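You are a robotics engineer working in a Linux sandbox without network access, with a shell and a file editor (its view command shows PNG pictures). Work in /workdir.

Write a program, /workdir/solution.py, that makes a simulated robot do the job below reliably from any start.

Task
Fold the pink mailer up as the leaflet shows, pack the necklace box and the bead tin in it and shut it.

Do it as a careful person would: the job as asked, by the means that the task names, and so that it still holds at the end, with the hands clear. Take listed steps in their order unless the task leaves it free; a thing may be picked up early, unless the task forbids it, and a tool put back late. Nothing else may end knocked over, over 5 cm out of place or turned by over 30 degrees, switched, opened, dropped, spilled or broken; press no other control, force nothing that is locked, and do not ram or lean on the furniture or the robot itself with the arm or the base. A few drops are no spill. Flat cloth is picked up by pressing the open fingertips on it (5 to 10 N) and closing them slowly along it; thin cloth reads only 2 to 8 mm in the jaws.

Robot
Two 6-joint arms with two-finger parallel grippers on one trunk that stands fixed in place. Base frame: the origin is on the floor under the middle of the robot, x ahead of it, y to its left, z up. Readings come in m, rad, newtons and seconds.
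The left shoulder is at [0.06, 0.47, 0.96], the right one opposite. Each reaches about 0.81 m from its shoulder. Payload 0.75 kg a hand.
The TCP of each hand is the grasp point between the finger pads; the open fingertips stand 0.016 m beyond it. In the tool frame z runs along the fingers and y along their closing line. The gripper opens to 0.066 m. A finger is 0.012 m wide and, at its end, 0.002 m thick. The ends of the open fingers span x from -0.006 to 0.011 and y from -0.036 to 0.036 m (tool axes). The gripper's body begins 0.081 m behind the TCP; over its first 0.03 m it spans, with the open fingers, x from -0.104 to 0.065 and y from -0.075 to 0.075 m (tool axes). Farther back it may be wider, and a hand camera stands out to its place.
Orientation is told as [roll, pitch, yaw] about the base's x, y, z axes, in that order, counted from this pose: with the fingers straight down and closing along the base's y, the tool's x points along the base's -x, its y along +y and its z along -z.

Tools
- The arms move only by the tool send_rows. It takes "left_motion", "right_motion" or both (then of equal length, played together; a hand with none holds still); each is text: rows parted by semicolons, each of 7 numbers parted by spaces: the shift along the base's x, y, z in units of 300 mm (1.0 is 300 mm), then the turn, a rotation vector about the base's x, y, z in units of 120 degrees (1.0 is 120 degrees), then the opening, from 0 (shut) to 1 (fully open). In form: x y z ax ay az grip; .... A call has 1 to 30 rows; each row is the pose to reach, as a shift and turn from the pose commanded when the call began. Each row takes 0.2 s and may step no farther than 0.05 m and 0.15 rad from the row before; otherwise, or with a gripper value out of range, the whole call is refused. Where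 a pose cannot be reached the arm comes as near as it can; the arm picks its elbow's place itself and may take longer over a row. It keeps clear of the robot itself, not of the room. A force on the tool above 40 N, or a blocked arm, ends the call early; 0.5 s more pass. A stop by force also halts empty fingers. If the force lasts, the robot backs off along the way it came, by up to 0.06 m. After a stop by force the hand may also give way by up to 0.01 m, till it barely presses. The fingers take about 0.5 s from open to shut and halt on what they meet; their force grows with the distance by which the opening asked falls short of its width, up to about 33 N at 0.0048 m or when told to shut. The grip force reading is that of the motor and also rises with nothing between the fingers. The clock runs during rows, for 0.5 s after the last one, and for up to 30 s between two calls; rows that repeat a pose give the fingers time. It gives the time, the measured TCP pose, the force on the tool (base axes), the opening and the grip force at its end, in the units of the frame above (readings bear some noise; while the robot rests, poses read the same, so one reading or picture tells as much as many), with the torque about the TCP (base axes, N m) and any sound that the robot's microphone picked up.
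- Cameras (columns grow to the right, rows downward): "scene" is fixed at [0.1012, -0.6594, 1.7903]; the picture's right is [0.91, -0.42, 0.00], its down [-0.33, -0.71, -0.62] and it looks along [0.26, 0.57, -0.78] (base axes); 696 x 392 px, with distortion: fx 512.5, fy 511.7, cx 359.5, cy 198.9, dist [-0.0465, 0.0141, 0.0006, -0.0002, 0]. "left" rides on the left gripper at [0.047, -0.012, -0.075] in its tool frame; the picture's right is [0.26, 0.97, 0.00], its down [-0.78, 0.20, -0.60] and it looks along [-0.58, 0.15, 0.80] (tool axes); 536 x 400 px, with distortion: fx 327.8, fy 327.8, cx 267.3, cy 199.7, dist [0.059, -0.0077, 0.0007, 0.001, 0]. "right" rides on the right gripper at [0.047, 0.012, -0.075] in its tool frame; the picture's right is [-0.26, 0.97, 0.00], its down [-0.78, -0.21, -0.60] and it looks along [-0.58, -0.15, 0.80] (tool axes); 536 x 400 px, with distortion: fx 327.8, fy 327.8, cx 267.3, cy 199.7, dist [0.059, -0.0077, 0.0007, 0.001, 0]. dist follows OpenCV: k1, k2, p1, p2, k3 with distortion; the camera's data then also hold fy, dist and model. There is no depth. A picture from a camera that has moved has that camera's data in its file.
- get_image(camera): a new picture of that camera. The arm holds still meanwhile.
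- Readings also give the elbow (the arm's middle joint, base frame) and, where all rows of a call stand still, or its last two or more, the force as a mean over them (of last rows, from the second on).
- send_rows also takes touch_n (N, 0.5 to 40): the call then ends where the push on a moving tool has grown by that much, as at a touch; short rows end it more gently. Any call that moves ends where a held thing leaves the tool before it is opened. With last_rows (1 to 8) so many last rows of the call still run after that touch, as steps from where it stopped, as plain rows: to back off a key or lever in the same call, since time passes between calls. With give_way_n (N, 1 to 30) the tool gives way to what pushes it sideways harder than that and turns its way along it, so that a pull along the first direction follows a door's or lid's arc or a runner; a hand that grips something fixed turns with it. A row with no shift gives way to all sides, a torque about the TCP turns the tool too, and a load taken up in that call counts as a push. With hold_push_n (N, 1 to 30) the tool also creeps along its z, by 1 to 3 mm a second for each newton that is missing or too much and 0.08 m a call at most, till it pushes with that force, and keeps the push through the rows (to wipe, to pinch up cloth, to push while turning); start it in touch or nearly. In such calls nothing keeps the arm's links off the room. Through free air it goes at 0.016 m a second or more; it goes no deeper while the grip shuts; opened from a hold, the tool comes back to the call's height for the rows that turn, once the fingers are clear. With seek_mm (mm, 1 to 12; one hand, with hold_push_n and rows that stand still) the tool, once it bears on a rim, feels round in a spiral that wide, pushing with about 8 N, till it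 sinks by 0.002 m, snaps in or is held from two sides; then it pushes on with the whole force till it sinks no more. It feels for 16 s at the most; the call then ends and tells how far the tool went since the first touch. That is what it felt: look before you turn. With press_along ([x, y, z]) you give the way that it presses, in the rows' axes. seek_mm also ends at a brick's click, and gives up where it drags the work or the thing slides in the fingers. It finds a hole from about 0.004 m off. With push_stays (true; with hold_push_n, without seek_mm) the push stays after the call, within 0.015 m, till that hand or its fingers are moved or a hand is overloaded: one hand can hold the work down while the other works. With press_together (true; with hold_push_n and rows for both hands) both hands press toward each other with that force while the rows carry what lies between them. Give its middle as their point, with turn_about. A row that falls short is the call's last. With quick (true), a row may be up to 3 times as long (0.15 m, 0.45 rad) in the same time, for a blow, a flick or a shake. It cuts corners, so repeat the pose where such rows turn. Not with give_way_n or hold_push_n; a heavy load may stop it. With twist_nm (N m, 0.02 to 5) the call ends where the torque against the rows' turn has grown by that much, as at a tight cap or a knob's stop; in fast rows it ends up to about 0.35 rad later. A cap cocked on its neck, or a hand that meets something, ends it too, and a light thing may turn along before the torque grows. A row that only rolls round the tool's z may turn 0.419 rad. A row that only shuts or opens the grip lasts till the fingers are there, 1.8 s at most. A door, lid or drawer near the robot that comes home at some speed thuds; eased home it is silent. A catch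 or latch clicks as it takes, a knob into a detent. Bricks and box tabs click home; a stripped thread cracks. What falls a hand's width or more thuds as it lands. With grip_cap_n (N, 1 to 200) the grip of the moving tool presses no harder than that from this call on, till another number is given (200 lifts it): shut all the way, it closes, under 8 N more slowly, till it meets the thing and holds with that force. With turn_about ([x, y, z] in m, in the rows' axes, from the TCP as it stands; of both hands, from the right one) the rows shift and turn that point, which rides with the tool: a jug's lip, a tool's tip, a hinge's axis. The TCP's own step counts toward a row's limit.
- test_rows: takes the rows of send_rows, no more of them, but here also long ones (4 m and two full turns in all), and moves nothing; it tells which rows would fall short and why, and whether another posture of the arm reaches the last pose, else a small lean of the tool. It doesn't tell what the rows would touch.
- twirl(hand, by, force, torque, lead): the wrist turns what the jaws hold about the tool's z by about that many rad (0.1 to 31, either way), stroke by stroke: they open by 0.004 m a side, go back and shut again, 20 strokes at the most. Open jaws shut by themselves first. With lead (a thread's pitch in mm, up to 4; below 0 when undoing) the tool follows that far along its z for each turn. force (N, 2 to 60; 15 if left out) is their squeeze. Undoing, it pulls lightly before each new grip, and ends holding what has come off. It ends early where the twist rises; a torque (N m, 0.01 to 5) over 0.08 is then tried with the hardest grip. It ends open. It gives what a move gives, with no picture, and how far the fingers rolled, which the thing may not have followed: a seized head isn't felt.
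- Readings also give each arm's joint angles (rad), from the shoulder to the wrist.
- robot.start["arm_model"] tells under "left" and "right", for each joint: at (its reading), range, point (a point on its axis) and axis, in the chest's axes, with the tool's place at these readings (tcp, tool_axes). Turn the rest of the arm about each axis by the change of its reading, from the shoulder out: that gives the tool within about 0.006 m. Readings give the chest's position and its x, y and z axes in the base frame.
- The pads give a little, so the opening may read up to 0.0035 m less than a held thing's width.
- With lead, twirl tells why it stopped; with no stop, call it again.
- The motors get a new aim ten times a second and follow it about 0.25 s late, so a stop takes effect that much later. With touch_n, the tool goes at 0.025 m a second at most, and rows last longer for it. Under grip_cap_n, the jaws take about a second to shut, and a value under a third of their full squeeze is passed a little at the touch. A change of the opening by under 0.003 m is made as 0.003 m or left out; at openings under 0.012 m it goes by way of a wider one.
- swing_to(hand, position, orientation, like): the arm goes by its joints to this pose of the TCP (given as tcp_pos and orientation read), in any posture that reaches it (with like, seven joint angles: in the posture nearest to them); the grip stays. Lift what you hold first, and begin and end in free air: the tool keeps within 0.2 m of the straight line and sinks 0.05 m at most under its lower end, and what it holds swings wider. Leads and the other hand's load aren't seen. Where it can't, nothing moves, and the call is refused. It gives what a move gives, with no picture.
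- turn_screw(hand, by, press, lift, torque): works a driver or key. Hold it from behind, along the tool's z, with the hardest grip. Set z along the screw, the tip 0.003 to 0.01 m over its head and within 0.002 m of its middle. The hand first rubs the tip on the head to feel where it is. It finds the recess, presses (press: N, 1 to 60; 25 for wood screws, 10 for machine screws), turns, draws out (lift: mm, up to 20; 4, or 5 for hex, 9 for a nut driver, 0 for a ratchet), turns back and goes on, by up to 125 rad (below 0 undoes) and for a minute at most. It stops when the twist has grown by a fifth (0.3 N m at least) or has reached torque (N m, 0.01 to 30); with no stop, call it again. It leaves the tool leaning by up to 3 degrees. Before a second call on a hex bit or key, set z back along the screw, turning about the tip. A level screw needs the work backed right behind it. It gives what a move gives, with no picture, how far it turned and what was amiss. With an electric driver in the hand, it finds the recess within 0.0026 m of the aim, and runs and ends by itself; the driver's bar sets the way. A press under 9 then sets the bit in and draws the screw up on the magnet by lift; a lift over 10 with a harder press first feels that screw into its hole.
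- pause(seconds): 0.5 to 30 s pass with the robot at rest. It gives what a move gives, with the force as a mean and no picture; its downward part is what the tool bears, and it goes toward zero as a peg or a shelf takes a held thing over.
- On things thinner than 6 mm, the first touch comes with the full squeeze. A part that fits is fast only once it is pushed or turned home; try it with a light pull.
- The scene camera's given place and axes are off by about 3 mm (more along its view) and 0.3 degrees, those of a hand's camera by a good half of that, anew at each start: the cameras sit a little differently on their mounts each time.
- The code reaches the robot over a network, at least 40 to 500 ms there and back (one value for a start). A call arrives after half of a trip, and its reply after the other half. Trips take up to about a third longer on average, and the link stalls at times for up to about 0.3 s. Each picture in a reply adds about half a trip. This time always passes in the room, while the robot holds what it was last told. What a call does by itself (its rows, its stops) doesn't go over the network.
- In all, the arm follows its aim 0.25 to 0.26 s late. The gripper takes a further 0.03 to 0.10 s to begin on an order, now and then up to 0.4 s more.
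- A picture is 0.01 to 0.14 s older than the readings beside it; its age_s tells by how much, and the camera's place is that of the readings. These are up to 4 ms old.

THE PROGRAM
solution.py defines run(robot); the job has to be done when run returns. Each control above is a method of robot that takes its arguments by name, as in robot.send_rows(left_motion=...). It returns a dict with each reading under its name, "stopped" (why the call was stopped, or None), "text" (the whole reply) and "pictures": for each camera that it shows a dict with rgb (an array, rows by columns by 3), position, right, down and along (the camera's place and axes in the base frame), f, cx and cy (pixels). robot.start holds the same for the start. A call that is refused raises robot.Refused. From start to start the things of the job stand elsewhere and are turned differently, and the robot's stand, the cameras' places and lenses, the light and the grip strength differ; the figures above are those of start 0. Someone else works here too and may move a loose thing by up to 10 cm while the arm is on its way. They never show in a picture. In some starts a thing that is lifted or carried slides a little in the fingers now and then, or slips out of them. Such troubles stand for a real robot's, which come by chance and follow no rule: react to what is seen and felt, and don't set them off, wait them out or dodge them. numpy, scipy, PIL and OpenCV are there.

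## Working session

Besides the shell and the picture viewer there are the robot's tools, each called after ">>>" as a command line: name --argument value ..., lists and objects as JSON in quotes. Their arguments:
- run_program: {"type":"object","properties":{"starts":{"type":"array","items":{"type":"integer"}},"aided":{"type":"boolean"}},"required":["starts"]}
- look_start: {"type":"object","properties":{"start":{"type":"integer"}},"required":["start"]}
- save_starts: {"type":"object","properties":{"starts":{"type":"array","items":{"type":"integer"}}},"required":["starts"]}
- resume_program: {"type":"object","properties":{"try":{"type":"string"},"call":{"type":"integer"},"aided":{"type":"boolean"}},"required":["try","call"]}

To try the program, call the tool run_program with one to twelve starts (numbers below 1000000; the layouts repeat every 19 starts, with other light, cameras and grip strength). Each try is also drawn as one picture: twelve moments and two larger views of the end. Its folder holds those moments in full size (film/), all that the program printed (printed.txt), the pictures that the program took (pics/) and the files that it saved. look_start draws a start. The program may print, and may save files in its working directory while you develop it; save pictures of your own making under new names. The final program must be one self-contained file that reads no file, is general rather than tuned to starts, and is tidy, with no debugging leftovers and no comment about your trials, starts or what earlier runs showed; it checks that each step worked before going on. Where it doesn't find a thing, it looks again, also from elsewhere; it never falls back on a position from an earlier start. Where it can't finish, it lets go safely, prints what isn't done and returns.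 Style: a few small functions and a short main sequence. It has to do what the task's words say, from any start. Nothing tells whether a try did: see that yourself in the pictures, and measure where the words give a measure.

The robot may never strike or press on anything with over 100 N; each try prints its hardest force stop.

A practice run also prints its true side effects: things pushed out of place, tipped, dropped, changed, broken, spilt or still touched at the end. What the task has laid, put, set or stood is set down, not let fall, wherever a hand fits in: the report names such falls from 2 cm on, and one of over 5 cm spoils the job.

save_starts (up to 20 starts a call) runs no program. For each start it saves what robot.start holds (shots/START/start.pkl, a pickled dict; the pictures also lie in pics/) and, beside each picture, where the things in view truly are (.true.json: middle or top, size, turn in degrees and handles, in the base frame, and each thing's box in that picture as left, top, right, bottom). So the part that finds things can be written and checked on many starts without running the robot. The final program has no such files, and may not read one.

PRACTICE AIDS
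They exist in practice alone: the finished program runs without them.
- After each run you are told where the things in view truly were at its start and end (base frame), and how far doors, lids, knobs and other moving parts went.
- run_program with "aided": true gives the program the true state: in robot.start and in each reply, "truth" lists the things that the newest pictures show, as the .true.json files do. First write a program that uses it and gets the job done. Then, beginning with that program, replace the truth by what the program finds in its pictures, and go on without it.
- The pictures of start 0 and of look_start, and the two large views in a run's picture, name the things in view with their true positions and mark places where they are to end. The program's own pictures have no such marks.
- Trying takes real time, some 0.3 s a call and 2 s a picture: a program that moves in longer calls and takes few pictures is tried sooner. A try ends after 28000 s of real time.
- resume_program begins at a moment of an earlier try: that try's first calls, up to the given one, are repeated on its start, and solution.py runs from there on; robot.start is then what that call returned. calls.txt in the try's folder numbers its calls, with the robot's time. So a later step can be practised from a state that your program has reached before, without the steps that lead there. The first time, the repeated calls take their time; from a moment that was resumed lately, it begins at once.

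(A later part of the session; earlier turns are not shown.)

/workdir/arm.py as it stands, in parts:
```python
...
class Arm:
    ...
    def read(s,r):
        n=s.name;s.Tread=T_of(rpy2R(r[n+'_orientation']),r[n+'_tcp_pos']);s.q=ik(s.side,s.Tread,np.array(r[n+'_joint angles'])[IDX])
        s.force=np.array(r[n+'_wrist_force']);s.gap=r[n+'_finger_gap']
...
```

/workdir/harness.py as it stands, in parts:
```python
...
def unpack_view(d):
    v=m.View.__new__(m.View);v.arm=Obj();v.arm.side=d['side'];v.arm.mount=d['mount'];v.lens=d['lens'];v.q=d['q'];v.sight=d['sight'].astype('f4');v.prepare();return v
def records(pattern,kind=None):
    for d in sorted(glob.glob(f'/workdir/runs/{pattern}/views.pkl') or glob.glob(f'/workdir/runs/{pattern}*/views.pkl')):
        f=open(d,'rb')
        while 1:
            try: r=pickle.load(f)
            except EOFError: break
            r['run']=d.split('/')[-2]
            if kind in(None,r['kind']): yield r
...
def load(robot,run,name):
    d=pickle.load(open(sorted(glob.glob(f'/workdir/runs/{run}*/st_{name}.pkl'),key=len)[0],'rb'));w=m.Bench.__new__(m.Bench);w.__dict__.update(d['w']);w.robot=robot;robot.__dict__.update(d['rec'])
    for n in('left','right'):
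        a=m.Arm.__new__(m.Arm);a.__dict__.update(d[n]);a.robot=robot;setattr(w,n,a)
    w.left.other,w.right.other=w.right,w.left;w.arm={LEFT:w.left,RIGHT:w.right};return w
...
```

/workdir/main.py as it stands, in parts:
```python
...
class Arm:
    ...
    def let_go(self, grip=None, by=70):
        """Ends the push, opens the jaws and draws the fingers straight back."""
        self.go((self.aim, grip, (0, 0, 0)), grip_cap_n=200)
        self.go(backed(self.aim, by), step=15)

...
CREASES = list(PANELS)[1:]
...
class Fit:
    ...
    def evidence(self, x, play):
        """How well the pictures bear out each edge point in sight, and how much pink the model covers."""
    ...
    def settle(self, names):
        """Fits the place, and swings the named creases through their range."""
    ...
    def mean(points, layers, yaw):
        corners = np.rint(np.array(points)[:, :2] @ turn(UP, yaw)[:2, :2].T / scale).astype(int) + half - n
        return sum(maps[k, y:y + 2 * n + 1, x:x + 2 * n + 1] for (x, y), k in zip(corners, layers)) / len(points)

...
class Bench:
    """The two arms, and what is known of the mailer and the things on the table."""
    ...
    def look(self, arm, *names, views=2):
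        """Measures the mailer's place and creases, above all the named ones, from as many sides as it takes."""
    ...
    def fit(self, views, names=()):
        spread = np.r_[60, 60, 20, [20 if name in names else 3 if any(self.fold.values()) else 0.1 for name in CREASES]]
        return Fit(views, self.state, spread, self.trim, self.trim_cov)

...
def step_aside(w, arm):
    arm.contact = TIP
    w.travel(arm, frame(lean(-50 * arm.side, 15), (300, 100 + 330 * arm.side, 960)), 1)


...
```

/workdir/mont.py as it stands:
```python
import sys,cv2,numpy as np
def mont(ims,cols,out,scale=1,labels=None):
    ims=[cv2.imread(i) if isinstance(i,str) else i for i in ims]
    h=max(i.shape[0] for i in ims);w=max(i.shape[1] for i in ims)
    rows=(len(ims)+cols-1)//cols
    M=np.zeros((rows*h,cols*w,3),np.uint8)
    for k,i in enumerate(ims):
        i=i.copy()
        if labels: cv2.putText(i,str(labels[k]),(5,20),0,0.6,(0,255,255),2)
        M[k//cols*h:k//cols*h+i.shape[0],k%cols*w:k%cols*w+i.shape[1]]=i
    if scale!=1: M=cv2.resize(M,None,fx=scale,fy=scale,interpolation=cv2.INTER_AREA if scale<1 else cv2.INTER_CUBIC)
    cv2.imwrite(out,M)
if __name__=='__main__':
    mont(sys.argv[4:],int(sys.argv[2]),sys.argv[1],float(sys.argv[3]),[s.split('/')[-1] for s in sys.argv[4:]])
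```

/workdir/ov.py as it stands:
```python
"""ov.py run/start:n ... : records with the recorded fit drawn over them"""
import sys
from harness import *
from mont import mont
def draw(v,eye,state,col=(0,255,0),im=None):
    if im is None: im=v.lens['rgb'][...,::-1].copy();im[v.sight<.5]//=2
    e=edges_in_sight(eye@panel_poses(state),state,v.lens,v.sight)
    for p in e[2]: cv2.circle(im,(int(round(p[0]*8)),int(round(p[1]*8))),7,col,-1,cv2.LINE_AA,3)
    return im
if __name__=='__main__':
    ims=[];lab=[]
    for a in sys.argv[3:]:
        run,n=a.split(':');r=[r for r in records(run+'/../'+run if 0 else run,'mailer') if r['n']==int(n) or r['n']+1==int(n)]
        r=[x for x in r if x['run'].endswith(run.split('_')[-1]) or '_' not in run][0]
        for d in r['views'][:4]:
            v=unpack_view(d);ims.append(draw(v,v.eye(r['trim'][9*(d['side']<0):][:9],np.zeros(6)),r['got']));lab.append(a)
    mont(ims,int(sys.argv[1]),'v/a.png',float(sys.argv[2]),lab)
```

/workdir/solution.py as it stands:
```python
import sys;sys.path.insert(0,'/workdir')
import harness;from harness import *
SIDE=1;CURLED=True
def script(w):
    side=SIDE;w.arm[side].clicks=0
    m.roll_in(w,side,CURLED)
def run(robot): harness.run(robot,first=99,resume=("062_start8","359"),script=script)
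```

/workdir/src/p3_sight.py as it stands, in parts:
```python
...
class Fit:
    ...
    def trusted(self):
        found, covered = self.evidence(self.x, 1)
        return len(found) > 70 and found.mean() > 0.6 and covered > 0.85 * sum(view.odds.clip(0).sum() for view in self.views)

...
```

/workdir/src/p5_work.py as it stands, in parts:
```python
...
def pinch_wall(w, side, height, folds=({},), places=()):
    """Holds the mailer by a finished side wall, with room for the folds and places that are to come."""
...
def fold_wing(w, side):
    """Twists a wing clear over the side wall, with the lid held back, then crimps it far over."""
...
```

```bash
cd /workdir && sed -n 331,700p src/p5_work.py; cat src/p6_main.py
```

```text
def square_wall(w, end):
    """Pulls the front or back wall upright by its folded left ear."""
    def on_ear(angle):
        forwards = 27 + end * np.interp(angle, (w.fold[wall], 96), (-6, 6))
        at = apply(panel_frames({wall: angle, ear: 90})[ear], (94.5 * end, 130, CARD / 2))
        return w.M @ placed(astride(LEFT, 0, forwards, 1), at, TIP)

    def pull(_):
        arm.contact = TIP
        w.approach(arm, on_ear(w.fold[wall]), 0.6)
        arm.set_grip(0)
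        arm.go(on_ear(96), step=4)
        arm.go(on_ear(90))
        arm.let_go(0.6, 50)
        w.fold[wall] = 88.0
        w.look(arm, wall, ear)

    arm, wall, ear = w.left, WALL[end], ear_of(end, LEFT)
    repeat(f"the {wall} wall is not upright", lambda: w.fold[wall] > 84, pull)


# ------------------------------------------------------------------ side walls

def raise_side(w, side):
    """Takes the flat strip of a side wall by its edge and swings it up, as far as the arm reaches."""
    def handle(outer_angle, bend, degrees, flip):
        return on_card(w.panel(inner, strip_fold(side, outer_angle, bend / 2)), (0, 211 * side), slant(degrees, FRONT, side), flip)

    def way(peak, first_bend, *grasp):
        return [handle(angle, np.interp(angle, (0, 55), (first_bend, 6)), *grasp) for angle in np.linspace(0, peak, 7)]

    arm, (outer, top, inner) = w.arm[side], strip_fold(side, 0, 0)
    repeat("a side wall is not lifted", lambda: edge_height(w, inner, (0, 229 * side)) > 12,
           lambda _: pry(w, arm, inner, (0, 229 * side), strip_fold(side, 26, 12)), 4)
    option = easiest(arm, way, product((85, 74, 64), (45, 55), (0, 12, 24, 36), (1, -1)), w.obstacles(arm, [outer, top, inner], above=5),
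                     dislike=lambda peak, first_bend, degrees, flip: (first_bend + degrees / 2 - peak) / 4)
    grip_from_under(w, arm, inner, (0, 229 * side), lambda: way(*option)[0], option[-1])
    arm.set_grip(0)
    if arm.gap > 1:
        poses = way(*option)
        arm.go(*poses[1:], step=10)
        arm.wait(7)
        arm.go(poses[-2], poses[-3], step=10)
        w.fold.update(strip_fold(side, 0.6 * option[0], 10))
    arm.let_go(0.7, 60)
    w.look(arm, outer, top, inner, views=1)


def roll_way(w, side, curled, forwards, flip):
    """One fingertip pushes the strip upright and rolls it in; the other comes down outside, and they close, rising.

    A strip that is curled already is pushed upright by the outer fingertip.
    """
    def behind(outer, top, v=210, kind="inner"):
        return apply(panel_frames(strip_fold(side, outer, top))[part(kind, side)], (0, v * side, 0))[1:] * (side, 1)

    # each key: v and z of the inner fingertip, tilt, share of the lean towards the lid, gap
    if curled:
        keys = [(*behind(outer, 0, 150, "outer") + (out, 0) + JAWS * turn(UP, -tilt)[:2, 0] * -1, tilt, share, JAWS)
                for outer, out, tilt, share in ((35, 45, 50, 0), (35, 20, 50, 0), (35, 0, 50, 0.1), (50, 0, 44, 0.3), (65, 0, 34, 0.6),
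                                                (80, 0, 22, 1), (90, 0, 13, 1))]
    else:
        keys = [(245, 60, 38, 0, 0), (205, 48, 38, 0, 0)] + [(*behind(outer, top), *rest) for outer, top, *rest in (
            (20, 25, 38, 0.15, 0), (45, 25, 32, 0.4, 15), (68, 27, 25, 0.65, 40), (88, 32, 16, 1, JAWS), (90, 42, 10, 1, JAWS))]
    keys += [(*behind(90, top), tilt, 1, gap) for top, tilt, gap in ((50, 8, 60), (58, 5, 55), (66, 2, 48), (72, 0, 42))]
    keys += [(101 - gap, z, 0, 1, gap) for gap, z in ((41, 20), (38, 6), (30, 7), (22, 9), (11, 12))]
    return [(w.M @ placed(astride(side, tilt, share * forwards, flip), (0, v * side, z), fingertip(-flip, gap)), gap / JAWS)
            for v, z, tilt, share, gap in keys]


def seat_tabs(w, side, forwards, flip):
    """Slides down the shut wall with a light pinch, which draws the inner wall's tabs into their slots."""
    arm = w.arm[side]
    high, low = [w.M @ placed(astride(side, 0, forwards, flip), (0, 95 * side, z), TIP) for z in (23, 13)]
    for force in (11, 14, 17):
        if not arm.clicks:
            arm.set_grip(0.23)
            arm.go(high, step=5)
            arm.set_grip(0, grip_cap_n=force)
            arm.go((low, None, -1.5 * force * UP), step=1.5)
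            arm.go((low, None, (0, 0, 0)))


def roll_in(w, side, curled):
    """Rolls the raised strip in over the ears and locks it."""
    arm, strip = w.arm[side], strip_fold(side, 90, 90)
    arm.contact = TIP
    points = w.obstacles(arm, [*strip, ear_of(BACK, side), ear_of(FRONT, side)], above=70)
    option = easiest(arm, lambda *option: roll_way(w, side, curled, *option), product((24, 28, 34, 40), (1, -1)), points, 30)
    way = roll_way(w, side, curled, *option)
    w.travel(arm, *way[0])
    for first, last, step in ((1, 5, 8), (5, 7, 8), (7, 13, 4)):
        arm.go(*way[first:last], step=step)
        arm.learn_lag()
    arm.go(*way[13:], (way[-1][0], 0), step=2)
    arm.wait(8)
    seat_tabs(w, side, *option)
    arm.let_go(0.45, 95)
    w.fold.update(strip)
    w.look(arm, *strip)


def press_top(w, side, force):
    """Lays the flank of the shut fingers on the wall's top and presses it level."""
    def way(u, forwards, flip):
        return [w.M @ placed(astride(side, 30, forwards, flip), (u, 83 * side, z), TIP) for z in (90, 68, 54)]

    arm = w.arm[side]
    arm.contact = TIP
    points = w.obstacles(arm, list(strip_fold(side, 0, 0)), above=70)
    above, near, low = way(*easiest(arm, way, product((0, -15), (0, 15, 30), (1, -1)), points))
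    w.travel(arm, above, 0)
    arm.reach(near)
    arm.go(low, step=3)
    arm.bear(force)
    arm.wait(4)
    arm.let_go(by=40)


def fold_side_wall(w, side, once_raised=lambda: None):
    def lock(_):
        roll_in(w, side, w.fold[top] + w.fold[inner] > 60)
        if w.fold[outer] > 80:
            press_top(w, side, 20)

    arm, (outer, top, inner), name = w.arm[side], strip_fold(side, 0, 0), HAND_NAME[side]
    arm.clicks = 0
    repeat(f"the {name} wall is not raised", lambda: w.fold[outer] > 26, lambda _: raise_side(w, side))
    once_raised()
    repeat(f"the {name} wall's tabs have not clicked", lambda: arm.clicks, lock)


# ------------------------------------------------------------------ packing

SPOT = {BOX: (5, -29), TIN: (10, 33)}


def is_packed(w, name):
    a, b, _ = SIZE[name]
    return (np.abs(apply(inv(w.M), w.things[name][:3, 3])[:2]) < (64 - a / 2, 90 - b / 2)).all()


def pack_once(w, name):
    def way(grasp_turn, spot_turn, tilt, roll):
        grasp = placed(lean(0, tilt, roll), (2, 0, 6), TIP)
        A, B = w.things[name] @ frame(turn(UP, grasp_turn)) @ grasp, w.M @ frame(turn(UP, spot_turn), (*SPOT[name], CARD)) @ grasp
        return [A, *[shifted(blend(A, B, t), 80 * UP) for t in np.linspace(0, 1, 6)], B]

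    def plan():
        turns = ((0, 180), (0,)) if name == BOX else (range(0, 360, 30), (-30, 0, 20, 40))
        return way(*easiest(arm, way, product(*turns, (14, 20, 26, 32), (0, 180)), w.obstacles(arm, [name, BOARD], above=15), 58,
                            lambda grasp_turn, spot_turn, tilt, roll: tilt / 20))

    arm = w.right
    arm.contact = TIP
    w.travel(arm, shifted(plan()[0], 55 * UP), 1)
    if not w.notice(View(arm), name, w.where(name), 25):
        return
    grasp, *across, spot = plan()
    w.travel(arm, shifted(grasp, 25 * UP))
    arm.reach(grasp)
    arm.set_grip(0, grip_cap_n=12)
    if arm.gap > 40:
        arm.reach(*across)
    if arm.gap > 40:
        arm.reach(shifted(spot, 15 * UP), step=10)
        arm.go(shifted(spot, -2 * UP), step=4)
        w.things[name] = spot @ inv(grasp) @ w.things[name]
    arm.set_grip(min(1, (arm.gap + 8) / JAWS), grip_cap_n=200)
    arm.go(shifted(arm.aim, 80 * UP), step=10)


def pack(w, name):
    def attempt(_):
        pack_once(w, name)
        w.find(name, w.where(name), (w.where(BOARD) + w.place[:2]) / 2, w.where(BOARD))

    w.find(name, w.where(BOARD))
    repeat(f"the {name} is not packed", lambda: is_packed(w, name), attempt, 5)


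# ------------------------------------------------------------------ flap, wings and lid

def swing_by_grip(w, arm, name, make_pose, options, peak, skip):
    """Grips a panel of the upright lid and swings it about its crease."""
    def way(*option):
        return [make_pose(angle, *option) for angle in np.linspace(w.fold[name], peak, 11)]

    arm.contact = TIP
    poses = way(*easiest(arm, lambda *option: way(*option)[::2], options, w.obstacles(arm, skip, above=20)))
    w.approach(arm, poses[0], 0.6, 60)
    arm.set_grip(0)
    if arm.gap > 1:
        arm.go(*poses[1:])
        arm.wait(10)
        arm.go(*poses[-2:5:-1])
        w.fold[name] += 0.6 * (peak - w.fold[name])
    arm.let_go(0.5, 65)


def fold_flap(w):
    def on_flap(angle, degrees, flip):
        return on_card(w.panel("flap", {"flap": angle, "lid": w.fold["lid"] - 4}), (278, 68), slant(degrees, BACK, LEFT), flip)

    def bend(_):
        swing_by_grip(w, w.left, "flap", on_flap, product((0, 15, 30), (1, -1)), 145, ["flap", "lid", "left_wing"])
        w.fold["left_wing"] = -12.0
        w.look(w.left, "flap", "lid", "left_wing")

    repeat("the flap is not folded", lambda: w.fold["flap"] > 70, bend, 3)


def crimp_way(w, side, peak, tilt, roll):
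    """One finger sweeps the wing round while the other passes behind the lid; at the end they squeeze the fold."""
    way = []
    for angle in np.linspace(w.fold[part("wing", side)] - 18, peak, 13):
        c, s = np.cos(np.radians(angle)), np.sin(np.radians(angle))
        ahead = 30 * s + np.interp(angle, (0, 90, 150), (-6, 0, 3))
        behind = min(ahead, np.interp(angle, (120, peak), (-8, 0)))
        at = apply(w.panel("lid"), (157, side * (86.7 + 30 * c + 2 * s), (ahead + behind) / 2))
        way.append((placed(w.M[:3, :3] @ lean(-90 * side, tilt, roll), at, TIP), (ahead - behind) / JAWS))
    return way


def fold_wing(w, side):
    """Twists a wing clear over the side wall, with the lid held back, then crimps it far over."""
    def on_wing(angle, u, degrees, flip):
        lid = np.interp(angle - w.fold[wing], (0, 15), (w.fold["lid"], -6))
        return on_card(w.panel(wing, {wing: angle, "lid": lid}), (u, 121 * side), slant(degrees, BACK, side), flip)

    def twist(_):
        swing_by_grip(w, arm, wing, on_wing, product((175, 195), (10, 25, 40, 55), (1, -1)), 70, [wing])
        w.look(arm, wing, "lid", views=1)

    def crimp(attempt):
        repeat(f"the {wing} is not turned in", lambda: w.fold[wing] > 28, twist, 3)
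        option = easiest(arm, lambda *option: crimp_way(w, side, 155, *option)[::4], product((45, 55, 65, 75), (0, 180)),
                         w.obstacles(arm, [wing, "lid"], above=20), 30, lambda tilt, roll: -tilt / 3)
        way = crimp_way(w, side, 155 + 4 * attempt, *option)
        w.approach(arm, *way[0])
        for k in range(1, len(way), 4):
            arm.go(*way[k:k + 4], step=6)
            arm.learn_lag()
        arm.wait(10)
        arm.go(*way[-2:4:-1], backed(way[5][0], 60), step=10)
        w.fold[wing] = 90.0
        w.look(arm, wing, "lid", "flap")

    arm, wing = w.arm[side], part("wing", side)
    repeat(f"the {wing} is not folded", lambda: w.fold[wing] > 83, crimp, 3)


def wedge_way(w, flip):
    """The jaws sit astride the fold between lid and flap, close it to a wedge and take it down into the box."""
    way, lid, flap = [], w.fold["lid"], w.fold["flap"]
    keys = [(lid, angle, 28) for angle in np.linspace(flap, 120, 5)]
    for lid, flap, depth in keys + [(angle, 120, np.interp(angle, (60, 78), (28, 23))) for angle in np.linspace(lid, 78, 9)[1:]]:
        fold = {"back": 90, "lid": lid, "flap": flap}
        a, ridge = apply(w.panel("lid", fold), [(244 - depth, 0, 0), (244, 0, 0)])
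        b = apply(w.panel("flap", fold), (244 + depth, 0, 0))
        y, z = flip * unit(b - a), unit((a + b) / 2 - ridge)
        way.append((placed(np.array([np.cross(y, z), y, z]).T, (a + b) / 2, TIP), min(1, np.linalg.norm(b - a) / JAWS)))
    return way


def on_lid(w, flip, angle, tilt, gap):
    """One fingertip on the lid near its front, the other ahead of the box."""
    R = max((lean(0, tilt, roll) for roll in (90, -90)), key=lambda R: -flip * R[0, 1])
    at = apply(w.panel("lid", {"back": 90, "lid": angle}), (216, 0, 0))
    return placed(w.M[:3, :3] @ R, at, fingertip(-flip, gap)), gap / JAWS


def shut_lid(w):
    def shut(_):
        flip, = easiest(arm, lambda flip: wedge_way(w, flip), [(1,), (-1,)], w.obstacles(arm, ["flap", "lid", "left_wing", "right_wing"], above=20))
        if w.fold["lid"] < 66:
            way = wedge_way(w, flip)
            w.approach(arm, way[0][0], 1, 50)
            arm.go(*way, step=8)
            arm.go(*[on_lid(w, flip, *key) for key in ((78, 32, 36), (79, 22, 46), (80, 15, 58))], step=4, swing=3)
        else:
            w.approach(arm, *on_lid(w, flip, w.fold["lid"] - 5, 15, 60))
        arm.go(*[on_lid(w, flip, angle, 15, 60) for angle in (85, 90, 94)], step=4)
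        arm.go((arm.aim, None, -8 * UP))
        arm.wait(12)
        arm.let_go()
        w.fold.update(lid=90.0, flap=90.0)
        w.look(arm, "lid", "flap")

    arm = w.left
    arm.contact = TIP
    repeat("the lid is not shut", lambda: w.fold["lid"] > 86, shut, 3)


# ------------------------------------------------------------------ the job

def fold_end_wall(w, end):
    drag(w, {BACK: (320, 130, 0), FRONT: (410, 130, -3)}[end])
    hold_flat(w, 25 * end)
    w.look(w.left, views=1)
    raise_end_wall(w, end)
    if end == BACK:
        w.right.let_go()


def fold_left_side(w):
    for end in (FRONT, BACK):
        fold_ear(w, end, LEFT)
    for end in (BACK, FRONT):
        square_wall(w, end)
    fold_side_wall(w, LEFT)
    pinch_wall(w, LEFT, 18, places=[(305, 110, 18)])
    w.right.let_go()


def fold_right_side(w):
    def come_closer():
        if w.place[1] > 150:
            carry(w, free_place(w, (302, 110, 17)))
            w.look(w.right)

    carry(w, free_place(w, (300, 130, 12), 15))
    w.look(w.right)
    for end in (FRONT, BACK):
        fold_ear(w, end, RIGHT)
    fold_side_wall(w, RIGHT, come_closer)


def pack_things(w):
    carry(w, free_place(w, (320, 85, 22)))
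    w.left.let_go(0.45, 110)
    step_aside(w, w.left)
    w.look(w.right)
    for name in (BOX, TIN):
        pack(w, name)


def fold_lid_parts(w):
    pinch_wall(w, RIGHT, 42, [{"flap": angle} for angle in (0, 40, 80, 120)])
    w.look(w.left, "flap", "lid", "left_wing")
    fold_flap(w)
    fold_wing(w, LEFT)
    w.right.let_go(0.45)
    step_aside(w, w.right)
    pinch_wall(w, LEFT, 42)
    w.look(w.right, "right_wing", "lid")
    fold_wing(w, RIGHT)
    step_aside(w, w.right)
    w.left.let_go(0.45)


def close_up(w):
    w.look(w.left, "lid", "flap")
    shut_lid(w)


STEPS = [("finding the things", survey),
         ("the back wall", lambda w: fold_end_wall(w, BACK)),
         ("the front wall", lambda w: fold_end_wall(w, FRONT)),
         ("the left side", fold_left_side),
         ("the right side", fold_right_side),
         ("packing", pack_things),
         ("the flap and the wings", fold_lid_parts),
         ("shutting the lid", close_up)]


def clear_hands(w):
    for arm in (w.right, w.left):
        if arm.grip < 0.3 or arm.push.any():
            arm.let_go(0.45)
        step_aside(w, arm)


def run(robot):
    w = Bench(robot)
    for k, (_, step) in enumerate(STEPS):
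        try:
            step(w)
        except (Unfinished, robot.Refused) as trouble:
            print(f"Stopped: {trouble}. Not done: {', '.join(name for name, _ in STEPS[k:])}.")
            break
    else:
        print("The mailer is folded, packed and shut.")
    try:
        clear_hands(w)
    except (Unfinished, robot.Refused) as trouble:
        print(f"The hands are not clear: {trouble}.")
```

```bash
cd /workdir && cat harness.py go.sh build.sh sm.sh pk.sh dry.py
```

```text
"""Development harness: runs main.py with logging against the truth, saved states and optional truth override."""
import sys,os,pickle,time,traceback,shutil,glob,copy
import numpy as np
import main as m
from main import *
np.set_printoptions(precision=1,suppress=True,linewidth=220)
NAME={'back wall':'back','front wall':'front','lid':'lid','tuck flap':'flap'}
for a in('left','right'): NAME.update({f'{a} {x}':f'{a}_{y}' for x,y in(('back ear','back_ear'),('front ear','front_ear'),('outer wall','outer'),('wall top','top'),('inner wall','inner'),('lid wing','wing'))})
def sh(n): return n.replace('left_','L').replace('right_','R').replace('front_ear','fe').replace('back_ear','be').replace('outer','o').replace('inner','i').replace('top','t').replace('wing','w')
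OUT=None
def log(*a):
    print(*a,file=OUT,flush=True)
class Rec:
    def __init__(s,robot):
        s.r=robot;s.start=robot.start;s.n=0;s.t=0;s.fold={};s.when={};s.place=None;s.things={};s.tilt=0;s.f=open('calls.pkl','wb');s.take(robot.start)
    def take(s,r):
        s.t=r.get('time',s.t)
        if not r.get('pictures'): return
        for t in r.get('truth',[]):
            n=t['name']
            if n=='pink mailer': s.place=np.array([t['centre'][0]*1e3,t['centre'][1]*1e3,(t['yaw']+270)%360-180]);s.tilt=t['tilt'];s.when['M']=s.n
            elif n[12:] in NAME: s.fold[NAME[n[12:]]]=t['now'];s.when[NAME[n[12:]]]=s.n
            elif n in(BOX,TIN,'blue bead board'):
                k=BOARD if 'board' in n else n;s.things[k]=on_table(t['centre'][0]*1e3,t['centre'][1]*1e3,t['yaw']+90,t['foot_top_z'][0]*1e3-TABLE);s.when[k]=s.n
    def __getattr__(s,name):
        if name=='Refused': return s.r.Refused
        def call(**kw):
            s.n+=1;r=getattr(s.r,name)(**kw);s.take(r)
            pickle.dump((s.n,name,kw,{k:v for k,v in r.items() if k not in('pictures','text')}),s.f);s.f.flush()
            ex=[l[:150] for l in r.get('text','').split('\n') if l and not l.startswith(('time','left_','right_','chest','left joints','right joints','stops so','truth'))]
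            if ex and name!='get_image': log('   !!',s.n,ex)
            return r
        return call
def pack_view(v): return dict(side=v.arm.side,mount=v.arm.mount,lens=v.lens,q=v.q,sight=v.sight>.5)
class Obj: pass
def unpack_view(d):
    v=m.View.__new__(m.View);v.arm=Obj();v.arm.side=d['side'];v.arm.mount=d['mount'];v.lens=d['lens'];v.q=d['q'];v.sight=d['sight'].astype('f4');v.prepare();return v
def records(pattern,kind=None):
    for d in sorted(glob.glob(f'/workdir/runs/{pattern}/views.pkl') or glob.glob(f'/workdir/runs/{pattern}*/views.pkl')):
        f=open(d,'rb')
        while 1:
            try: r=pickle.load(f)
            except EOFError: break
            r['run']=d.split('/')[-2]
            if kind in(None,r['kind']): yield r
def save(w,name):
    r=w.robot;d={k:v for k,v in w.__dict__.items() if k not in('robot','left','right','arm')}
    pickle.dump(dict(w=d,rec={k:getattr(r,k) for k in('n','fold','when','place','things')},**{a.name:{k:v for k,v in a.__dict__.items() if k not in('robot','other')} for a in(w.left,w.right)}),open(f'st_{name}.pkl','wb'))
def load(robot,run,name):
    d=pickle.load(open(sorted(glob.glob(f'/workdir/runs/{run}*/st_{name}.pkl'),key=len)[0],'rb'));w=m.Bench.__new__(m.Bench);w.__dict__.update(d['w']);w.robot=robot;robot.__dict__.update(d['rec'])
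    for n in('left','right'):
        a=m.Arm.__new__(m.Arm);a.__dict__.update(d[n]);a.robot=robot;setattr(w,n,a)
    w.left.other,w.right.other=w.right,w.left;w.arm={LEFT:w.left,RIGHT:w.right};return w
FIX=[]
def hook(override,scene):
    vf=open('views.pkl','wb');measure,notice=m.Bench.measure,m.Bench.notice
    def my_measure(w,views,names=(),*a,**k):
        r=w.robot;rec=dict(kind='mailer',n=r.n,state=w.state,names=names,a=a,k=k,trim=w.trim,trim_cov=w.trim_cov,views=[pack_view(v) for v in views],extra={q:copy.copy(getattr(w,q,None)) for q in('doubt','things')})
        n0=getattr(views[0],'n',r.n);t=time.process_time();out=measure(w,views,names,*a,**k);t=time.process_time()-t
        if r.place is not None:
            if scene and any(r.when.get(c,-1)<n0 for c in['M',*names]): r.get_image(camera='scene')
            fresh=[c for c in CREASES if r.when.get(c,-1)>=n0];rec.update(place=r.place.copy(),fold=dict(r.fold),fresh=fresh,tilt=r.tilt,got=w.state)
            e=w.place-r.place;bad=[c for c in fresh if abs(w.fold[c]-r.fold[c])>(6 if c in names and c[-3:]!='top' and c[-5:]!='inner' else 15)];far=np.abs(e).max()>10
            show=[c for c in CREASES if c in names and len(names)<9 or c in bad]
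            log(f'   see #{r.n} {views[0].arm.name[0]}{len(views)} M{r.place[0]:.0f},{r.place[1]:.0f},{r.place[2]:.0f}'+(f' tilt{r.tilt}' if r.tilt else '')+(f' plan{(rec["state"][:3]-r.place).round()}' if np.abs(rec['state'][:3]-r.place).max()>4 else '')+f' e{e}'+'*'*int(far),' '.join(f'{sh(c)}:{r.fold.get(c,np.nan):.0f}{"" if c in fresh else "?"}({w.fold[c]:.0f}){"*"*(c in bad)}' for c in show),'' if out else 'AGAIN')
            if out and (far or bad): FIX.append(r.n)
            if override and out:
                if far: w.place=r.place.copy()
                w.fold.update({c:r.fold[c] for c in bad})
        else: log(f'   see #{r.n} {w.place}',' '.join(f'{sh(c)}:{w.fold[c]:.0f}' for c in names),getattr(w,'note',''))
        pickle.dump(rec,vf);vf.flush();save(w,r.n);return out
    def my_notice(w,view,name,centre,radius):
        r=w.robot;rec=dict(kind='thing',n=r.n,view=pack_view(view),name=name,centre=centre,radius=radius,trim=w.trim,true=r.things.get(name),M=w.M);pickle.dump(rec,vf);vf.flush()
        ok=notice(w,view,name,centre,radius);T=r.things.get(name)
        log(f'   spot #{r.n} {name} {ok}',T[:3,3] if T is not None else '',*([w.things[name][:3,3]-T[:3,3],round((np.degrees(turn_between(T,w.things[name])[2])+90)%180-90)] if ok and T is not None else []))
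        return ok
    m.Bench.measure,m.Bench.notice=my_measure,my_notice
    cal=m.Bench.calibrate
    def my_cal(w,views):
        r=w.robot;rec=dict(kind='calib',n=r.n,state=w.state,trim=w.trim,trim_cov=w.trim_cov,views=[pack_view(v) for v in views],place=r.place);pickle.dump(rec,vf);vf.flush()
        out=cal(w,views);log(f'   calib #{r.n} {out} M{r.place} e{w.place-r.place if r.place is not None else w.place}');return out
    m.Bench.calibrate=my_cal
    touched=m.Bench.touched
    def my_touched(w,arm,h): log(f'   touch {arm.name} miss {TABLE+h-arm.tip()[2]:.1f}');touched(w,arm,h)
    m.Bench.touched=my_touched
    init=m.View.__init__
    def my_init(v,arm,*a,**k): init(v,arm,*a,**k);v.n=arm.robot.n
    m.View.__init__=my_init
def trace(names):
    for n in names:
        if not hasattr(m,n): continue
        def wrap(f,n):
            def g(w,*a,**k):
                log(f'{n} #{w.robot.n} t{w.robot.t:.0f}',*[getattr(x,'name',x) for x in a if isinstance(x,(str,int,tuple,m.Arm,np.ndarray))]);return f(w,*a,**k)
            return g
        setattr(m,n,wrap(getattr(m,n),n))
OPS='drag hold_flat pinch_wall carry pry raise_end_wall sweep_ear fold_ear square_wall raise_side roll_in press_top pack_once fold_flap swing_by_grip fold_wing shut_lid'.split()
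def peek(w,tag,names='',arm=None,cam='scene'):
    r=w.robot;r.get_image(camera=cam);a=arm
    log(f'   peek {tag} #{r.n} M{r.place} tilt{r.tilt}',*([apply(inv(on_table(*r.place)),a.tip()),'e',(w.M[:3,:3].T@(a.tip()-apply(a.aim,a.contact))).round(),'gap',round(a.gap,1)] if a else []),' '.join(f'{sh(c)}:{r.fold.get(c,np.nan):.1f}{"" if r.when.get(c)==r.n else "?"}' for c in CREASES if sh(c) in names.split() or not names and abs(r.fold.get(c,0))>2))
m.peek=peek;m.log=log
def run(robot,first=0,last=99,resume=None,override=True,script=None,scene=True):
    global OUT
    OUT=open('dev.txt','w');shutil.copy('/workdir/main.py','main_used.py');t0=time.time();r=Rec(robot);hook(override,scene);trace(OPS)
    w=load(r,*resume) if resume else m.Bench(r);name='script'
    try:
        if script: script(w)
        for k,(name,step) in list(enumerate(m.STEPS))[first:last+1]:
            save(w,f's{k}');log(f'== stage {k} {name} #{r.n} t{r.t:.0f} real{time.time()-t0:.0f}');step(w)
        save(w,'end');res='OK'
        if first<99 and last>=len(m.STEPS)-1: m.clear_hands(w)
    except (m.Unfinished,robot.Refused) as e: res=f'FAIL {name}: {str(e)[:200]}'
    except Exception: res='BUG '+traceback.format_exc()[-700:]
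    log('== end',res,f'#{r.n} t{r.t:.0f} real{time.time()-t0:.0f}');print(res,f'#{r.n} t{r.t:.0f} real{time.time()-t0:.0f} fixes{FIX}')
    if r.place is not None: peek(w,'end')
# usage: sh go.sh 'kwargs' [file with a script(w)]
cd /workdir; sh build.sh
{ echo "import sys;sys.path.insert(0,'/workdir')"; echo "import harness;from harness import *"; [ -n "$2" ] && cat $2; echo "def run(robot): harness.run(robot,$1)"; } > solution.py
cd /workdir; cat src/p*.py > main.py
# sm.sh run [from-call]: compact trace
grep -v "touch \|^== stage 0" /workdir/runs/$1/dev.txt | awk -v n=${2:-0} '{ if (match($0,/#[0-9]+/)) c=substr($0,RSTART+1,RLENGTH-1)+0; if (c>=n) print }' | sed 's/stopped in row \([0-9]*\) (\([a-z]*\) hand): the force on the tool passed its limit at/\2 stop r\1/; s/(the readings are from.*//; s/  */ /g; s/\[ /[/g; s/ t[0-9]* / /' | cut -c1-${3:-170}
# pk.sh run: compact peeks
cat /workdir/runs/$1*/dev.txt | cut -c1-${2:-170} | sed 's/peek//;s/tilt0//;s/gap 6[56][0-9.]*//;s/  */ /g;s/\[ /[/g;s/ \]/]/g'
"""Dry run on an ideal robot: finds bugs, unreachable poses and near misses."""
import sys,os,pickle,inspect,time,traceback
import main as m
from main import *
from lay import layout
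np.set_printoptions(precision=1,suppress=True,linewidth=220)
def stack(): return [f.function for f in inspect.stack(0)]
class Fake:
    Refused=KeyError
    def __init__(s,d):
        s.start=d;s.st={k:v for k,v in d.items() if k!='pictures'};s.n=0;s.t=0;s.warn={};s.sent={}
    def put(s,name,T,grip):
        side=1 if name=='left' else -1;q=joints_for(side,T);q=q+sag(q);T=forward(side,q)
        s.st.update({name+'_tcp_pos':T[:3,3]/1e3,name+'_orientation':Rotation.from_matrix(T[:3,:3]@DOWN_TOOL).as_euler('xyz'),name+'_joint angles':np.insert(q,2,0),name+'_elbow':(shoulder(side)+rot(-side*q[0]*UP)@rot(q[1]*ACROSS)@UPPER_ARM)/1e3})
        if grip is not None:
            S=stack();g=grip*66
            if grip==0: g=50 if 'pack_once' in S else 8.5 if 'pinch_wall' in S or 'carry' in S else 2
            s.st[name+'_finger_gap']=g/1e3
    def reply(s,text=''): s.n+=1;return {**s.st,'stopped':None,'text':text}
    def note(s,what,v):
        S=[f for f in stack() if f in m.__dict__ and f not in('run','repeat') or f in('travel','look')][::-1];k=(what,'/'.join(S[1:4]));s.warn[k]=min(s.warn.get(k,99),round(float(v),2))
    def swing_to(s,hand,position,orientation,like):
        T=s.sent[hand]=frame(Rotation.from_euler('xyz',orientation).as_matrix()@DOWN_TOOL,np.array(position)*1e3);s.put(hand,T,None);return s.reply()
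    def send_rows(s,**k):
        name='left' if 'left_motion' in k else 'right';A=s.sent[name];a=getattr(s.w,name);Ts=[]
        for row in k[name+'_motion'].split(';'):
            x=np.array(row.split(),float);Ts.append(frame(rot(x[3:6]*np.radians(120))@A[:3,:3],A[:3,3]+x[:3]*300));s.t+=.2
        s.t+=.8;s.sent[name]=Ts[-1];Ts=np.array(Ts);q=joints_for(a.side,Ts)
        if slack(q).min()<0: s.note(name[0]+' slack q%d'%np.minimum(q-Q_LOW,Q_HIGH-q).min(0).argmin(),slack(q).min())
        b=body_room(Ts,np.vstack(a.other.parts())).min()
        if b<4: s.note(name[0]+' body',b)
        if 'travel' in stack():
            b=min(clearance(Ts,s.w.obstacles(a),a.gap).min(),99)
            if b<5: s.note(name[0]+' travel',b)
        s.put(name,Ts[-1],x[6]);return s.reply('click' if 'roll_in' in stack() else '')
    def pause(s,seconds): s.t+=seconds;return s.reply()
    def get_image(s,camera):
        a=getattr(s.w,camera);C=a.read@a.mount
        return {**s.reply(),'pictures':{camera:{**s.start['pictures'][camera],'position':C[:3,3]/1e3,'right':C[:3,0],'down':C[:3,1],'along':C[:3,2]}}}
if os.environ.get('V'):
    ez=m.easiest
    def easiest(arm,make_way,options,points,gap=0,dislike=lambda *o:0):
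        o=ez(arm,make_way,options,points,gap,dislike);T=poses_of(make_way(*o))
        print('  ',[f for f in stack() if f in m.__dict__][1],arm.name,o,'cost %.0f+%.0f slack %.2f body %.0f stand %.0f finger %.0f'%(way_cost(arm,make_way(*o),points,gap),dislike(*o),slack(joints_for(arm.side,T)).min(),body_room(T,points).min(),body_room(T,STAND_EDGE).min(),finger_room(T,points,gap).min()));return o
    m.easiest=easiest
def dry(s):
    d=pickle.load(open(f'/workdir/shots/{s}/start.pkl','rb'));L=layout(s);r=Fake(d);w=r.w=Bench(r)
    P=lambda t,z:on_table(t['centre'][0]*1e3,t['centre'][1]*1e3,t['yaw']+90,z);T={BOX:P(L[BOX],8),TIN:P(L[TIN],8)};T[BOARD]=on_table(*(.61*T[BOX][:2,3]+.39*T[TIN][:2,3]),L[TIN]['yaw']+90)
    def measure(w,views,names=(),*a,**k):
        if 'survey' in stack(): t=L['pink mailer'];w.place=np.array([t['centre'][0]*1e3,t['centre'][1]*1e3,t['yaw']+90])
        if 'raise_end_wall' in stack() and w.fold['front']>80: w.fold.update(front=82,left_front_ear=-20)
        w.fold={k:np.float64(v) for k,v in w.fold.items()};return True
    Bench.touched=lambda *a:0
    def notice(w,v,name,*a): w.things.setdefault(name,T[name]);return True
    Bench.measure,Bench.calibrate,Bench.notice=measure,measure,notice;t=time.time();res='ok';places=[]
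    try:
        for name,f in STEPS: f(w);places.append(w.place.round().astype(int).tolist())
        clear_hands(w)
    except Unfinished as e: res=f'FAIL {name} {e}'
    print(s,res,r.n,f't{r.t:.0f} cpu{time.time()-t:.0f}',*places[1:6]);print('   ',*[f'{k[0]} {k[1]} {v};' for k,v in r.warn.items()],flush=True)
for s in (map(int,sys.argv[1:]) if sys.argv[1:] else range(19)): dry(s)
```

```bash
cd /workdir && cat t.py ovb.py && sh sm.sh 062_start5 660 150 | tail -20
```

```text
from harness import *
from multiprocessing import Pool
def one(r):
    w=m.Bench.__new__(m.Bench);w.place=r['state'][:3];w.fold=dict(zip(CREASES,r['state'][3:]));w.trim=r['trim'];w.trim_cov=r['trim_cov']
    V=[unpack_view(v) for v in r['views']];names=r['names'];f=w.fit(V,names)
    if len(names)>9: return None
    for _ in range(3):
        b=f.x;f.settle(names)
        if np.abs(f.x-b).max()<8:break
    found,cov=f.evidence(f.x,1);tot=sum(v.odds.clip(0).sum() for v in V)
    bad=[f'{sh(c)}:{r["fold"][c]:.0f}({f.x[3+CREASES.index(c)]:.0f})' for c in r['fresh'] if abs(f.x[3+CREASES.index(c)]-r['fold'][c])>(8 if c[-3:]!='top' and c[-5:]!='inner' else 22)]
    return f"{r['run'][4:]} #{r['n']} {'LR'[V[0].arm.side<0]}{len(V)} n{len(found)} ev{found.mean():.2f} cov{cov/tot:.2f} e{(f.x[:3]-r['place']).round()} {bad if bad else ''}"
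R=[r for r in records('062*','mailer') if 'got' in r and np.array_equal(r['got'],r['state'])]
with Pool(2) as p:
    for x in p.map(one,R):
        if x: print(x)
"""ovb.py cols scale run:n ... : new fit (green) and reference (blue)"""
import sys
from vb import *
from ov import draw
from mont import mont
ims=[];lab=[]
for a in sys.argv[3:]:
    run,n=a.split(':');r=[r for r in records(run,'mailer') if abs(r['n']-int(n))<2 and (r['run']==run or '_' not in run)][0];V=[unpack_view(d) for d in r['views']]
    f,true,known=ref(r,V);w=Obj();w.state=r['state'];w.trim=r['trim'];w.trim_cov=r['trim_cov'];w.fold=dict(zip(CREASES,w.state[3:]));g=Bench.fit(w,V,r["names"]);g.search(r["names"])
    for k,v in enumerate(V[:4]):
        im=draw(v,f.eye(k,f.x),f.x[:STATE],(255,0,0));ims.append(draw(v,g.eye(k,g.x),g.x[:STATE],(0,255,0),im));lab.append(a)
mont(ims,int(sys.argv[1]),'v/a.png',float(sys.argv[2]),lab)
 spot #665 bead tin True [316. 121. 743.] [0.9 4. -0.2] 25
== stage 6 the flap and the wings #665 real1767
pinch_wall #665 -1 42
 see #678 l2 M319,84,21 e[-0.5 -0.4 0.2] lid:0(2) flap:0(2) Lw:0(0) AGAIN
 see #680 l3 M319,84,21 e[1.7 -0.8 0.1] lid:0(2) flap:0(1) Lw:0(1) 
fold_flap #680 t1366
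swing_by_grip #680 left flap 145
 see #700 l2 M320,84,21 e[0.7 -0.8 0.1] lid:-1(2) flap:84(88) Lw:-10(-12) AGAIN
 see #705 l3 M319,84,21 e[1.7 -0.8 0.1] lid:-1(2) flap:84(88) Lw:-10(-12) AGAIN
 see #710 l3 M319,83,21 e[1.7 0.2 0.1] front:90(91) back:89(87) lid:-1(2) flap:84(88) Lfe:90(84) Lbe:90?(89) Lo:90?(90) Lt:90(94) Li:89(86) Lw:-10(-12
 see #713 l3 M319,83,21 e[1.7 0.2 0.1] front:90(91) back:89(87) lid:-1(2) flap:84(88) Lfe:90(84) Lbe:90?(89) Lo:90?(90) Lt:90(94) Li:90(86) Lw:-10?(-1
 see #717 l3 M319,83,21 e[1.7 0.2 0.1] front:90(91) back:89(87) lid:-1(2) flap:84(88) Lfe:90(84) Lbe:90?(89) Lo:90?(90) Lt:90(94) Li:90(86) Lw:-10?(-1
== end FAIL the flap and the wings: the mailer is not seen clearly #717 real2125
 peek end #718 M[319. 83. 21.] tilt0 front:90 back:89 flap:84 Lfe:90 Lbe:90? Lo:90? Lt:90 Li:90 Lw:-10? Rfe:90 Rbe:90? Ro:90 Rt:86 Ri:95
```

```bash
cd /workdir && python3 ovb.py 3 1 062_start5:705 && echo ok
```

```text
ok
```

View /workdir/v/a.png

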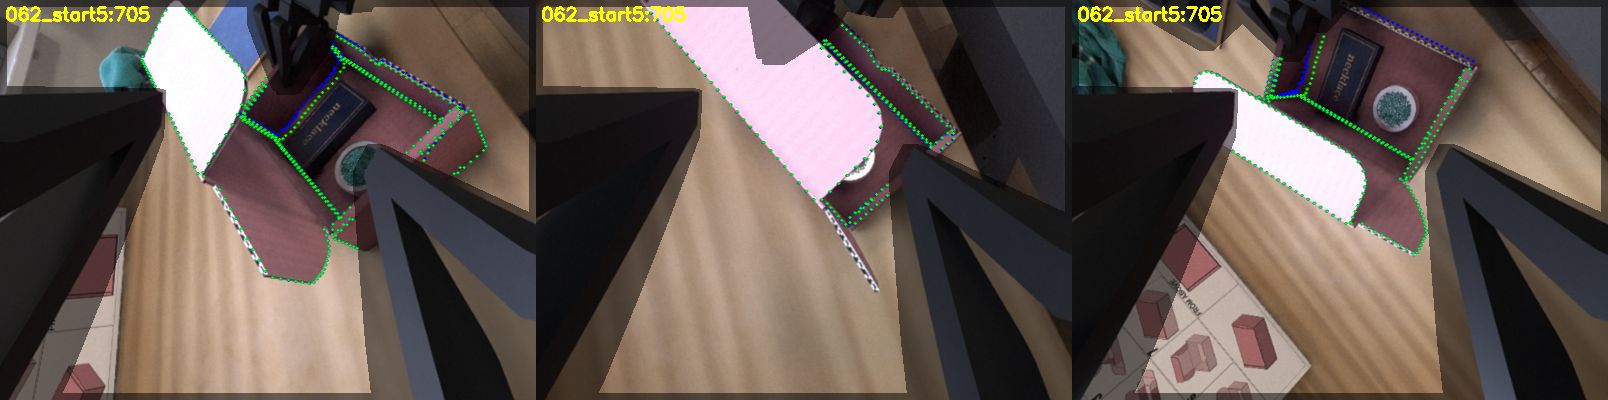

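```bash
cd /workdir && cat > t.py <<'E'
from harness import *
from multiprocessing import Pool
def stats(f,V):
    found,cov=f.evidence(f.x,1);tot=sum(v.odds.clip(0).sum() for v in V)
    keep=[v.odds for v in V]
    for v in V: v.odds=v.odds.clip(0)
    rec=f.evidence(f.x,1)[1]
    for v,o in zip(V,keep): v.odds=o
    return len(found),found.mean(),cov/tot,rec/tot
def one(r):
    w=m.Bench.__new__(m.Bench);w.place=r['state'][:3];w.fold=dict(zip(CREASES,r['state'][3:]));w.trim=r['trim'];w.trim_cov=r['trim_cov']
    V=[unpack_view(v) for v in r['views']];names=r['names'];out=[]
    if len(names)>9: return []
    rng=np.random.default_rng(r['n'])
    for mode in (0,1):
        f=w.fit(V,names)
        if mode:
            d=rng.normal(size=3);f.x[:3]+=d/np.linalg.norm(d)*(50,50,20)
        for _ in range(3 if mode==0 else 1):
            b=f.x;f.settle(names if mode==0 else ())
            if np.abs(f.x-b).max()<8:break
        bad=[c for c in r['fresh'] if abs(f.x[3+CREASES.index(c)]-r['fold'][c])>(10 if c[-3:]!='top' and c[-5:]!='inner' else 25)]
        far=(np.abs(f.x[:3]-r['place'])>(10,10,4)).any()
        out.append((r['run'],r['n'],len(V),mode,far,len(bad),*stats(f,V)))
    return out
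R=[r for r in records('06[2-9]*','mailer') if 'got' in r]
print(len(R))
with Pool(2) as p: X=sum(p.map(one,R),[])
pickle.dump(X,open('trust.pkl','wb'))
E
time python3 t.py && python3 - <<'E'
import pickle,numpy as np
X=pickle.load(open('/workdir/trust.pkl','rb'))
A=np.array([x[3:] for x in X],float)
good=A[(A[:,1]==0)&(A[:,2]==0)];far=A[A[:,1]==1];bad=A[(A[:,1]==0)&(A[:,2]>0)]
np.set_printoptions(precision=2,suppress=True,linewidth=200)
print(len(good),len(far),len(bad))
for k,n in ((3,'n'),(4,'ev'),(5,'cov'),(6,'rec')): print(n,np.percentile(good[:,k],[0,1,3,10,50]),np.nanpercentile(far[:,k],[50,90,97,99,100]))
print(far[np.argsort(-far[:,4])[:12],3:]);print(bad[:,2:][:20])
E
```

```text
148
146 120 4
n [129.   129.45 135.1  144.5  288.  ] [311.   516.7  628.15 666.39 689.  ]
ev [0.31 0.52 0.55 0.61 0.82] [0.24 0.34 0.41 0.47 0.51]
cov [0.68 0.78 0.84 0.91 0.98] [0.81 0.89 0.91 0.94 0.96]
rec [0.93 0.94 0.95 0.97 1.  ] [0.9  0.96 0.98 0.99 0.99]
[[136.     0.51   0.96   0.99]
 [185.     0.48   0.91   0.96]
 [191.     0.45   0.95   0.99]
 [311.     0.44   0.88   0.9 ]
 [372.     0.39   0.79   0.84]
 [438.     0.39   0.91   0.93]
 [189.     0.38   0.89   0.97]
 [670.     0.38   0.84   0.98]
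 [595.     0.37   0.89   0.97]
 [186.     0.37   0.84   0.89]
 [548.     0.36   0.56   0.85]
 [592.     0.34   0.88   0.95]]
[[  1.   186.     0.42   0.95   0.96]
 [  1.   390.     0.74   0.98   1.  ]
 [  1.   400.     0.44   0.94   0.97]
 [  1.   420.     0.69   0.92   0.95]]
real	2m14.212s
user	4m7.328s
sys	0m1.038s
```

```bash
cd /workdir && python3 - <<'E'
import re
p='src/p3_sight.py';s=open(p).read()
s=s.replace("found.mean() > 0.6 and covered > 0.85 *","found.mean() > 0.54 and covered > 0.6 *");open(p,'w').write(s)
E
cat > x/w1.py <<'E'
def script(w):
    w.look(w.left, "flap", "lid", "left_wing")
    fold_wing(w, LEFT)
    w.right.let_go(0.45)
    step_aside(w, w.right)
    pinch_wall(w, LEFT, 42)
    w.look(w.right, "right_wing", "lid")
    fold_wing(w, RIGHT)
    step_aside(w, w.right)
    w.left.let_go(0.45)
E
sh go.sh 'first=7,resume=("062_start5","700"),script=script' x/w1.py; ls runs/062_start5 | head -30 | tr '\n' ' '
```

```text
calls.pkl calls.txt dev.txt film film.png main_used.py pics printed.txt solution.py st_109.pkl st_121.pkl st_139.pkl st_172.pkl st_187.pkl st_197.pkl st_213.pkl st_243.pkl st_256.pkl st_274.pkl st_287.pkl st_304.pkl st_322.pkl st_339.pkl st_356.pkl st_373.pkl st_393.pkl st_429.pkl st_444.pkl st_460.pkl st_476.pkl 
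```

>>> resume_program --try "062_start5" --call 700 --aided true

```text
start 5: the program ran to its end; ended at 1764 s after 160 calls; force stops 0; side effects: none; picture: runs/073_start5/film.png
truly, at the start (base frame, m): pink mailer middle [0.392, 0.225, 0.741], turned -60.0 degrees; necklace box middle [0.436, -0.261, 0.758], turned -157.0 degrees; pink mailer inside top [0.395, 0.227, 0.743], turned -60.0 degrees; bead tin middle [0.401, -0.162, 0.757], turned 19.0 degrees; pink mailer back wall middle [0.472, 0.271, 0.741], turned to -0.0 degrees (shut 90.0, open 0.0); pink mailer left back ear middle [0.41, 0.377, 0.741], turned to 0.0 degrees (shut 90.0, open 0.0); pink mailer left outer wall middle [0.327, 0.338, 0.741], turned to 0.0 degrees (shut 90.0, open 0.0); pink mailer lid middle [0.552, 0.317, 0.741], turned to -0.0 degrees (shut 90.0, open 0.0); pink mailer left lid wing middle [0.497, 0.413, 0.741], turned to 0.0 degrees (shut 90.0, open 0.0); pink mailer left wall top middle [0.309, 0.368, 0.741], turned to 0.0 degrees (shut 90.0, open 0.0); pink mailer right front ear middle [0.373, 0.073, 0.741], turned to -0.0 degrees (shut 90.0, open 0.0); pink mailer right back ear middle [0.532, 0.165, 0.741], turned to 0.0 degrees (shut 90.0, open 0.0); pink mailer front wall middle [0.311, 0.179, 0.741], turned to 0.0 degrees (shut 90.0, open 0.0); pink mailer right outer wall middle [0.456, 0.112, 0.741], turned to 0.0 degrees (shut 90.0, open 0.0); blue bead board middle [0.423, -0.223, 0.744], turned -161.0 degrees; pink mailer left inner wall middle [0.292, 0.398, 0.741], turned to 0.0 degrees (shut 90.0, open 0.0)
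truly, at the end (base frame, m): blue bead board middle [0.423, -0.223, 0.744], turned -161.0 degrees; pink mailer right wall top middle [0.349, -0.005, 0.805], turned to 84.9 degrees (shut 90.0, open 0.0); pink mailer right outer wall middle [0.35, -0.008, 0.773], turned to 89.6 degrees (shut 90.0, open 0.0); pink mailer left wall top middle [0.284, 0.175, 0.805], turned to 88.9 degrees (shut 90.0, open 0.0); pink mailer right inner wall middle [0.347, -0.001, 0.774], turned to 94.4 degrees (shut 90.0, open 0.0); pink mailer right lid wing middle [0.346, 0.004, 0.779], turned to 92.1 degrees (shut 90.0, open 0.0); pink mailer left outer wall middle [0.283, 0.178, 0.773], turned to 89.6 degrees (shut 90.0, open 0.0); pink mailer left inner wall middle [0.286, 0.171, 0.774], turned to 90.4 degrees (shut 90.0, open 0.0); pink mailer left lid wing middle [0.288, 0.165, 0.779], turned to 94.4 degrees (shut 90.0, open 0.0); pink mailer front wall middle [0.258, 0.064, 0.773], turned to 89.2 degrees (shut 90.0, open 0.0); pink mailer tuck flap middle [0.261, 0.065, 0.772], turned to 88.6 degrees (shut 90.0, open 0.0); pink mailer lid middle [0.317, 0.085, 0.802], turned to 91.0 degrees (shut 90.0, open 0.0); pink mailer back wall middle [0.374, 0.106, 0.773], turned to 91.2 degrees (shut 90.0, open 0.0); teal t-shirt middle [0.68, -0.287, 0.772], its own corners (two of the hem, then the upper outer ends) [[0.685, -0.366, 0.741], [0.676, -0.294, 0.741], [0.778, -0.237, 0.741], [0.603, -0.341, 0.741]], the middle of its top edge [0.702, -0.203, 0.745], 20% lying open
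truly, parts that move: pink mailer back wall turns from 90 (shut) to 0 (open) degrees: -0 at the start, -0.4 to 144.8 on the way, 91.2 at the end; pink mailer left back ear turns from 90 (shut) to 0 (open) degrees: 0 at the start, -51.2 to 149 on the way, 89.6 at the end; pink mailer left outer wall turns from 90 (shut) to 0 (open) degrees: 0 at the start, -2.4 to 90.4 on the way, 89.6 at the end; pink mailer lid turns from 90 (shut) to 0 (open) degrees: -0 at the start, -6.9 to 91 on the way, 91 at the end; pink mailer left lid wing turns from 90 (shut) to 0 (open) degrees: 0 at the start, -23.2 to 159 on the way, 94.4 at the end; pink mailer left wall top turns from 90 (shut) to 0 (open) degrees: 0 at the start, 0 to 97.9 on the way, 88.9 at the end; pink mailer right front ear turns from 90 (shut) to 0 (open) degrees: -0 at the start, -43.8 to 147.1 on the way, 89.5 at the end; pink mailer right back ear turns from 90 (shut) to 0 (open) degrees: 0 at the start, -20.2 to 158.3 on the way, 89.6 at the end
OK #859 t1764 real580 fixes[]
```

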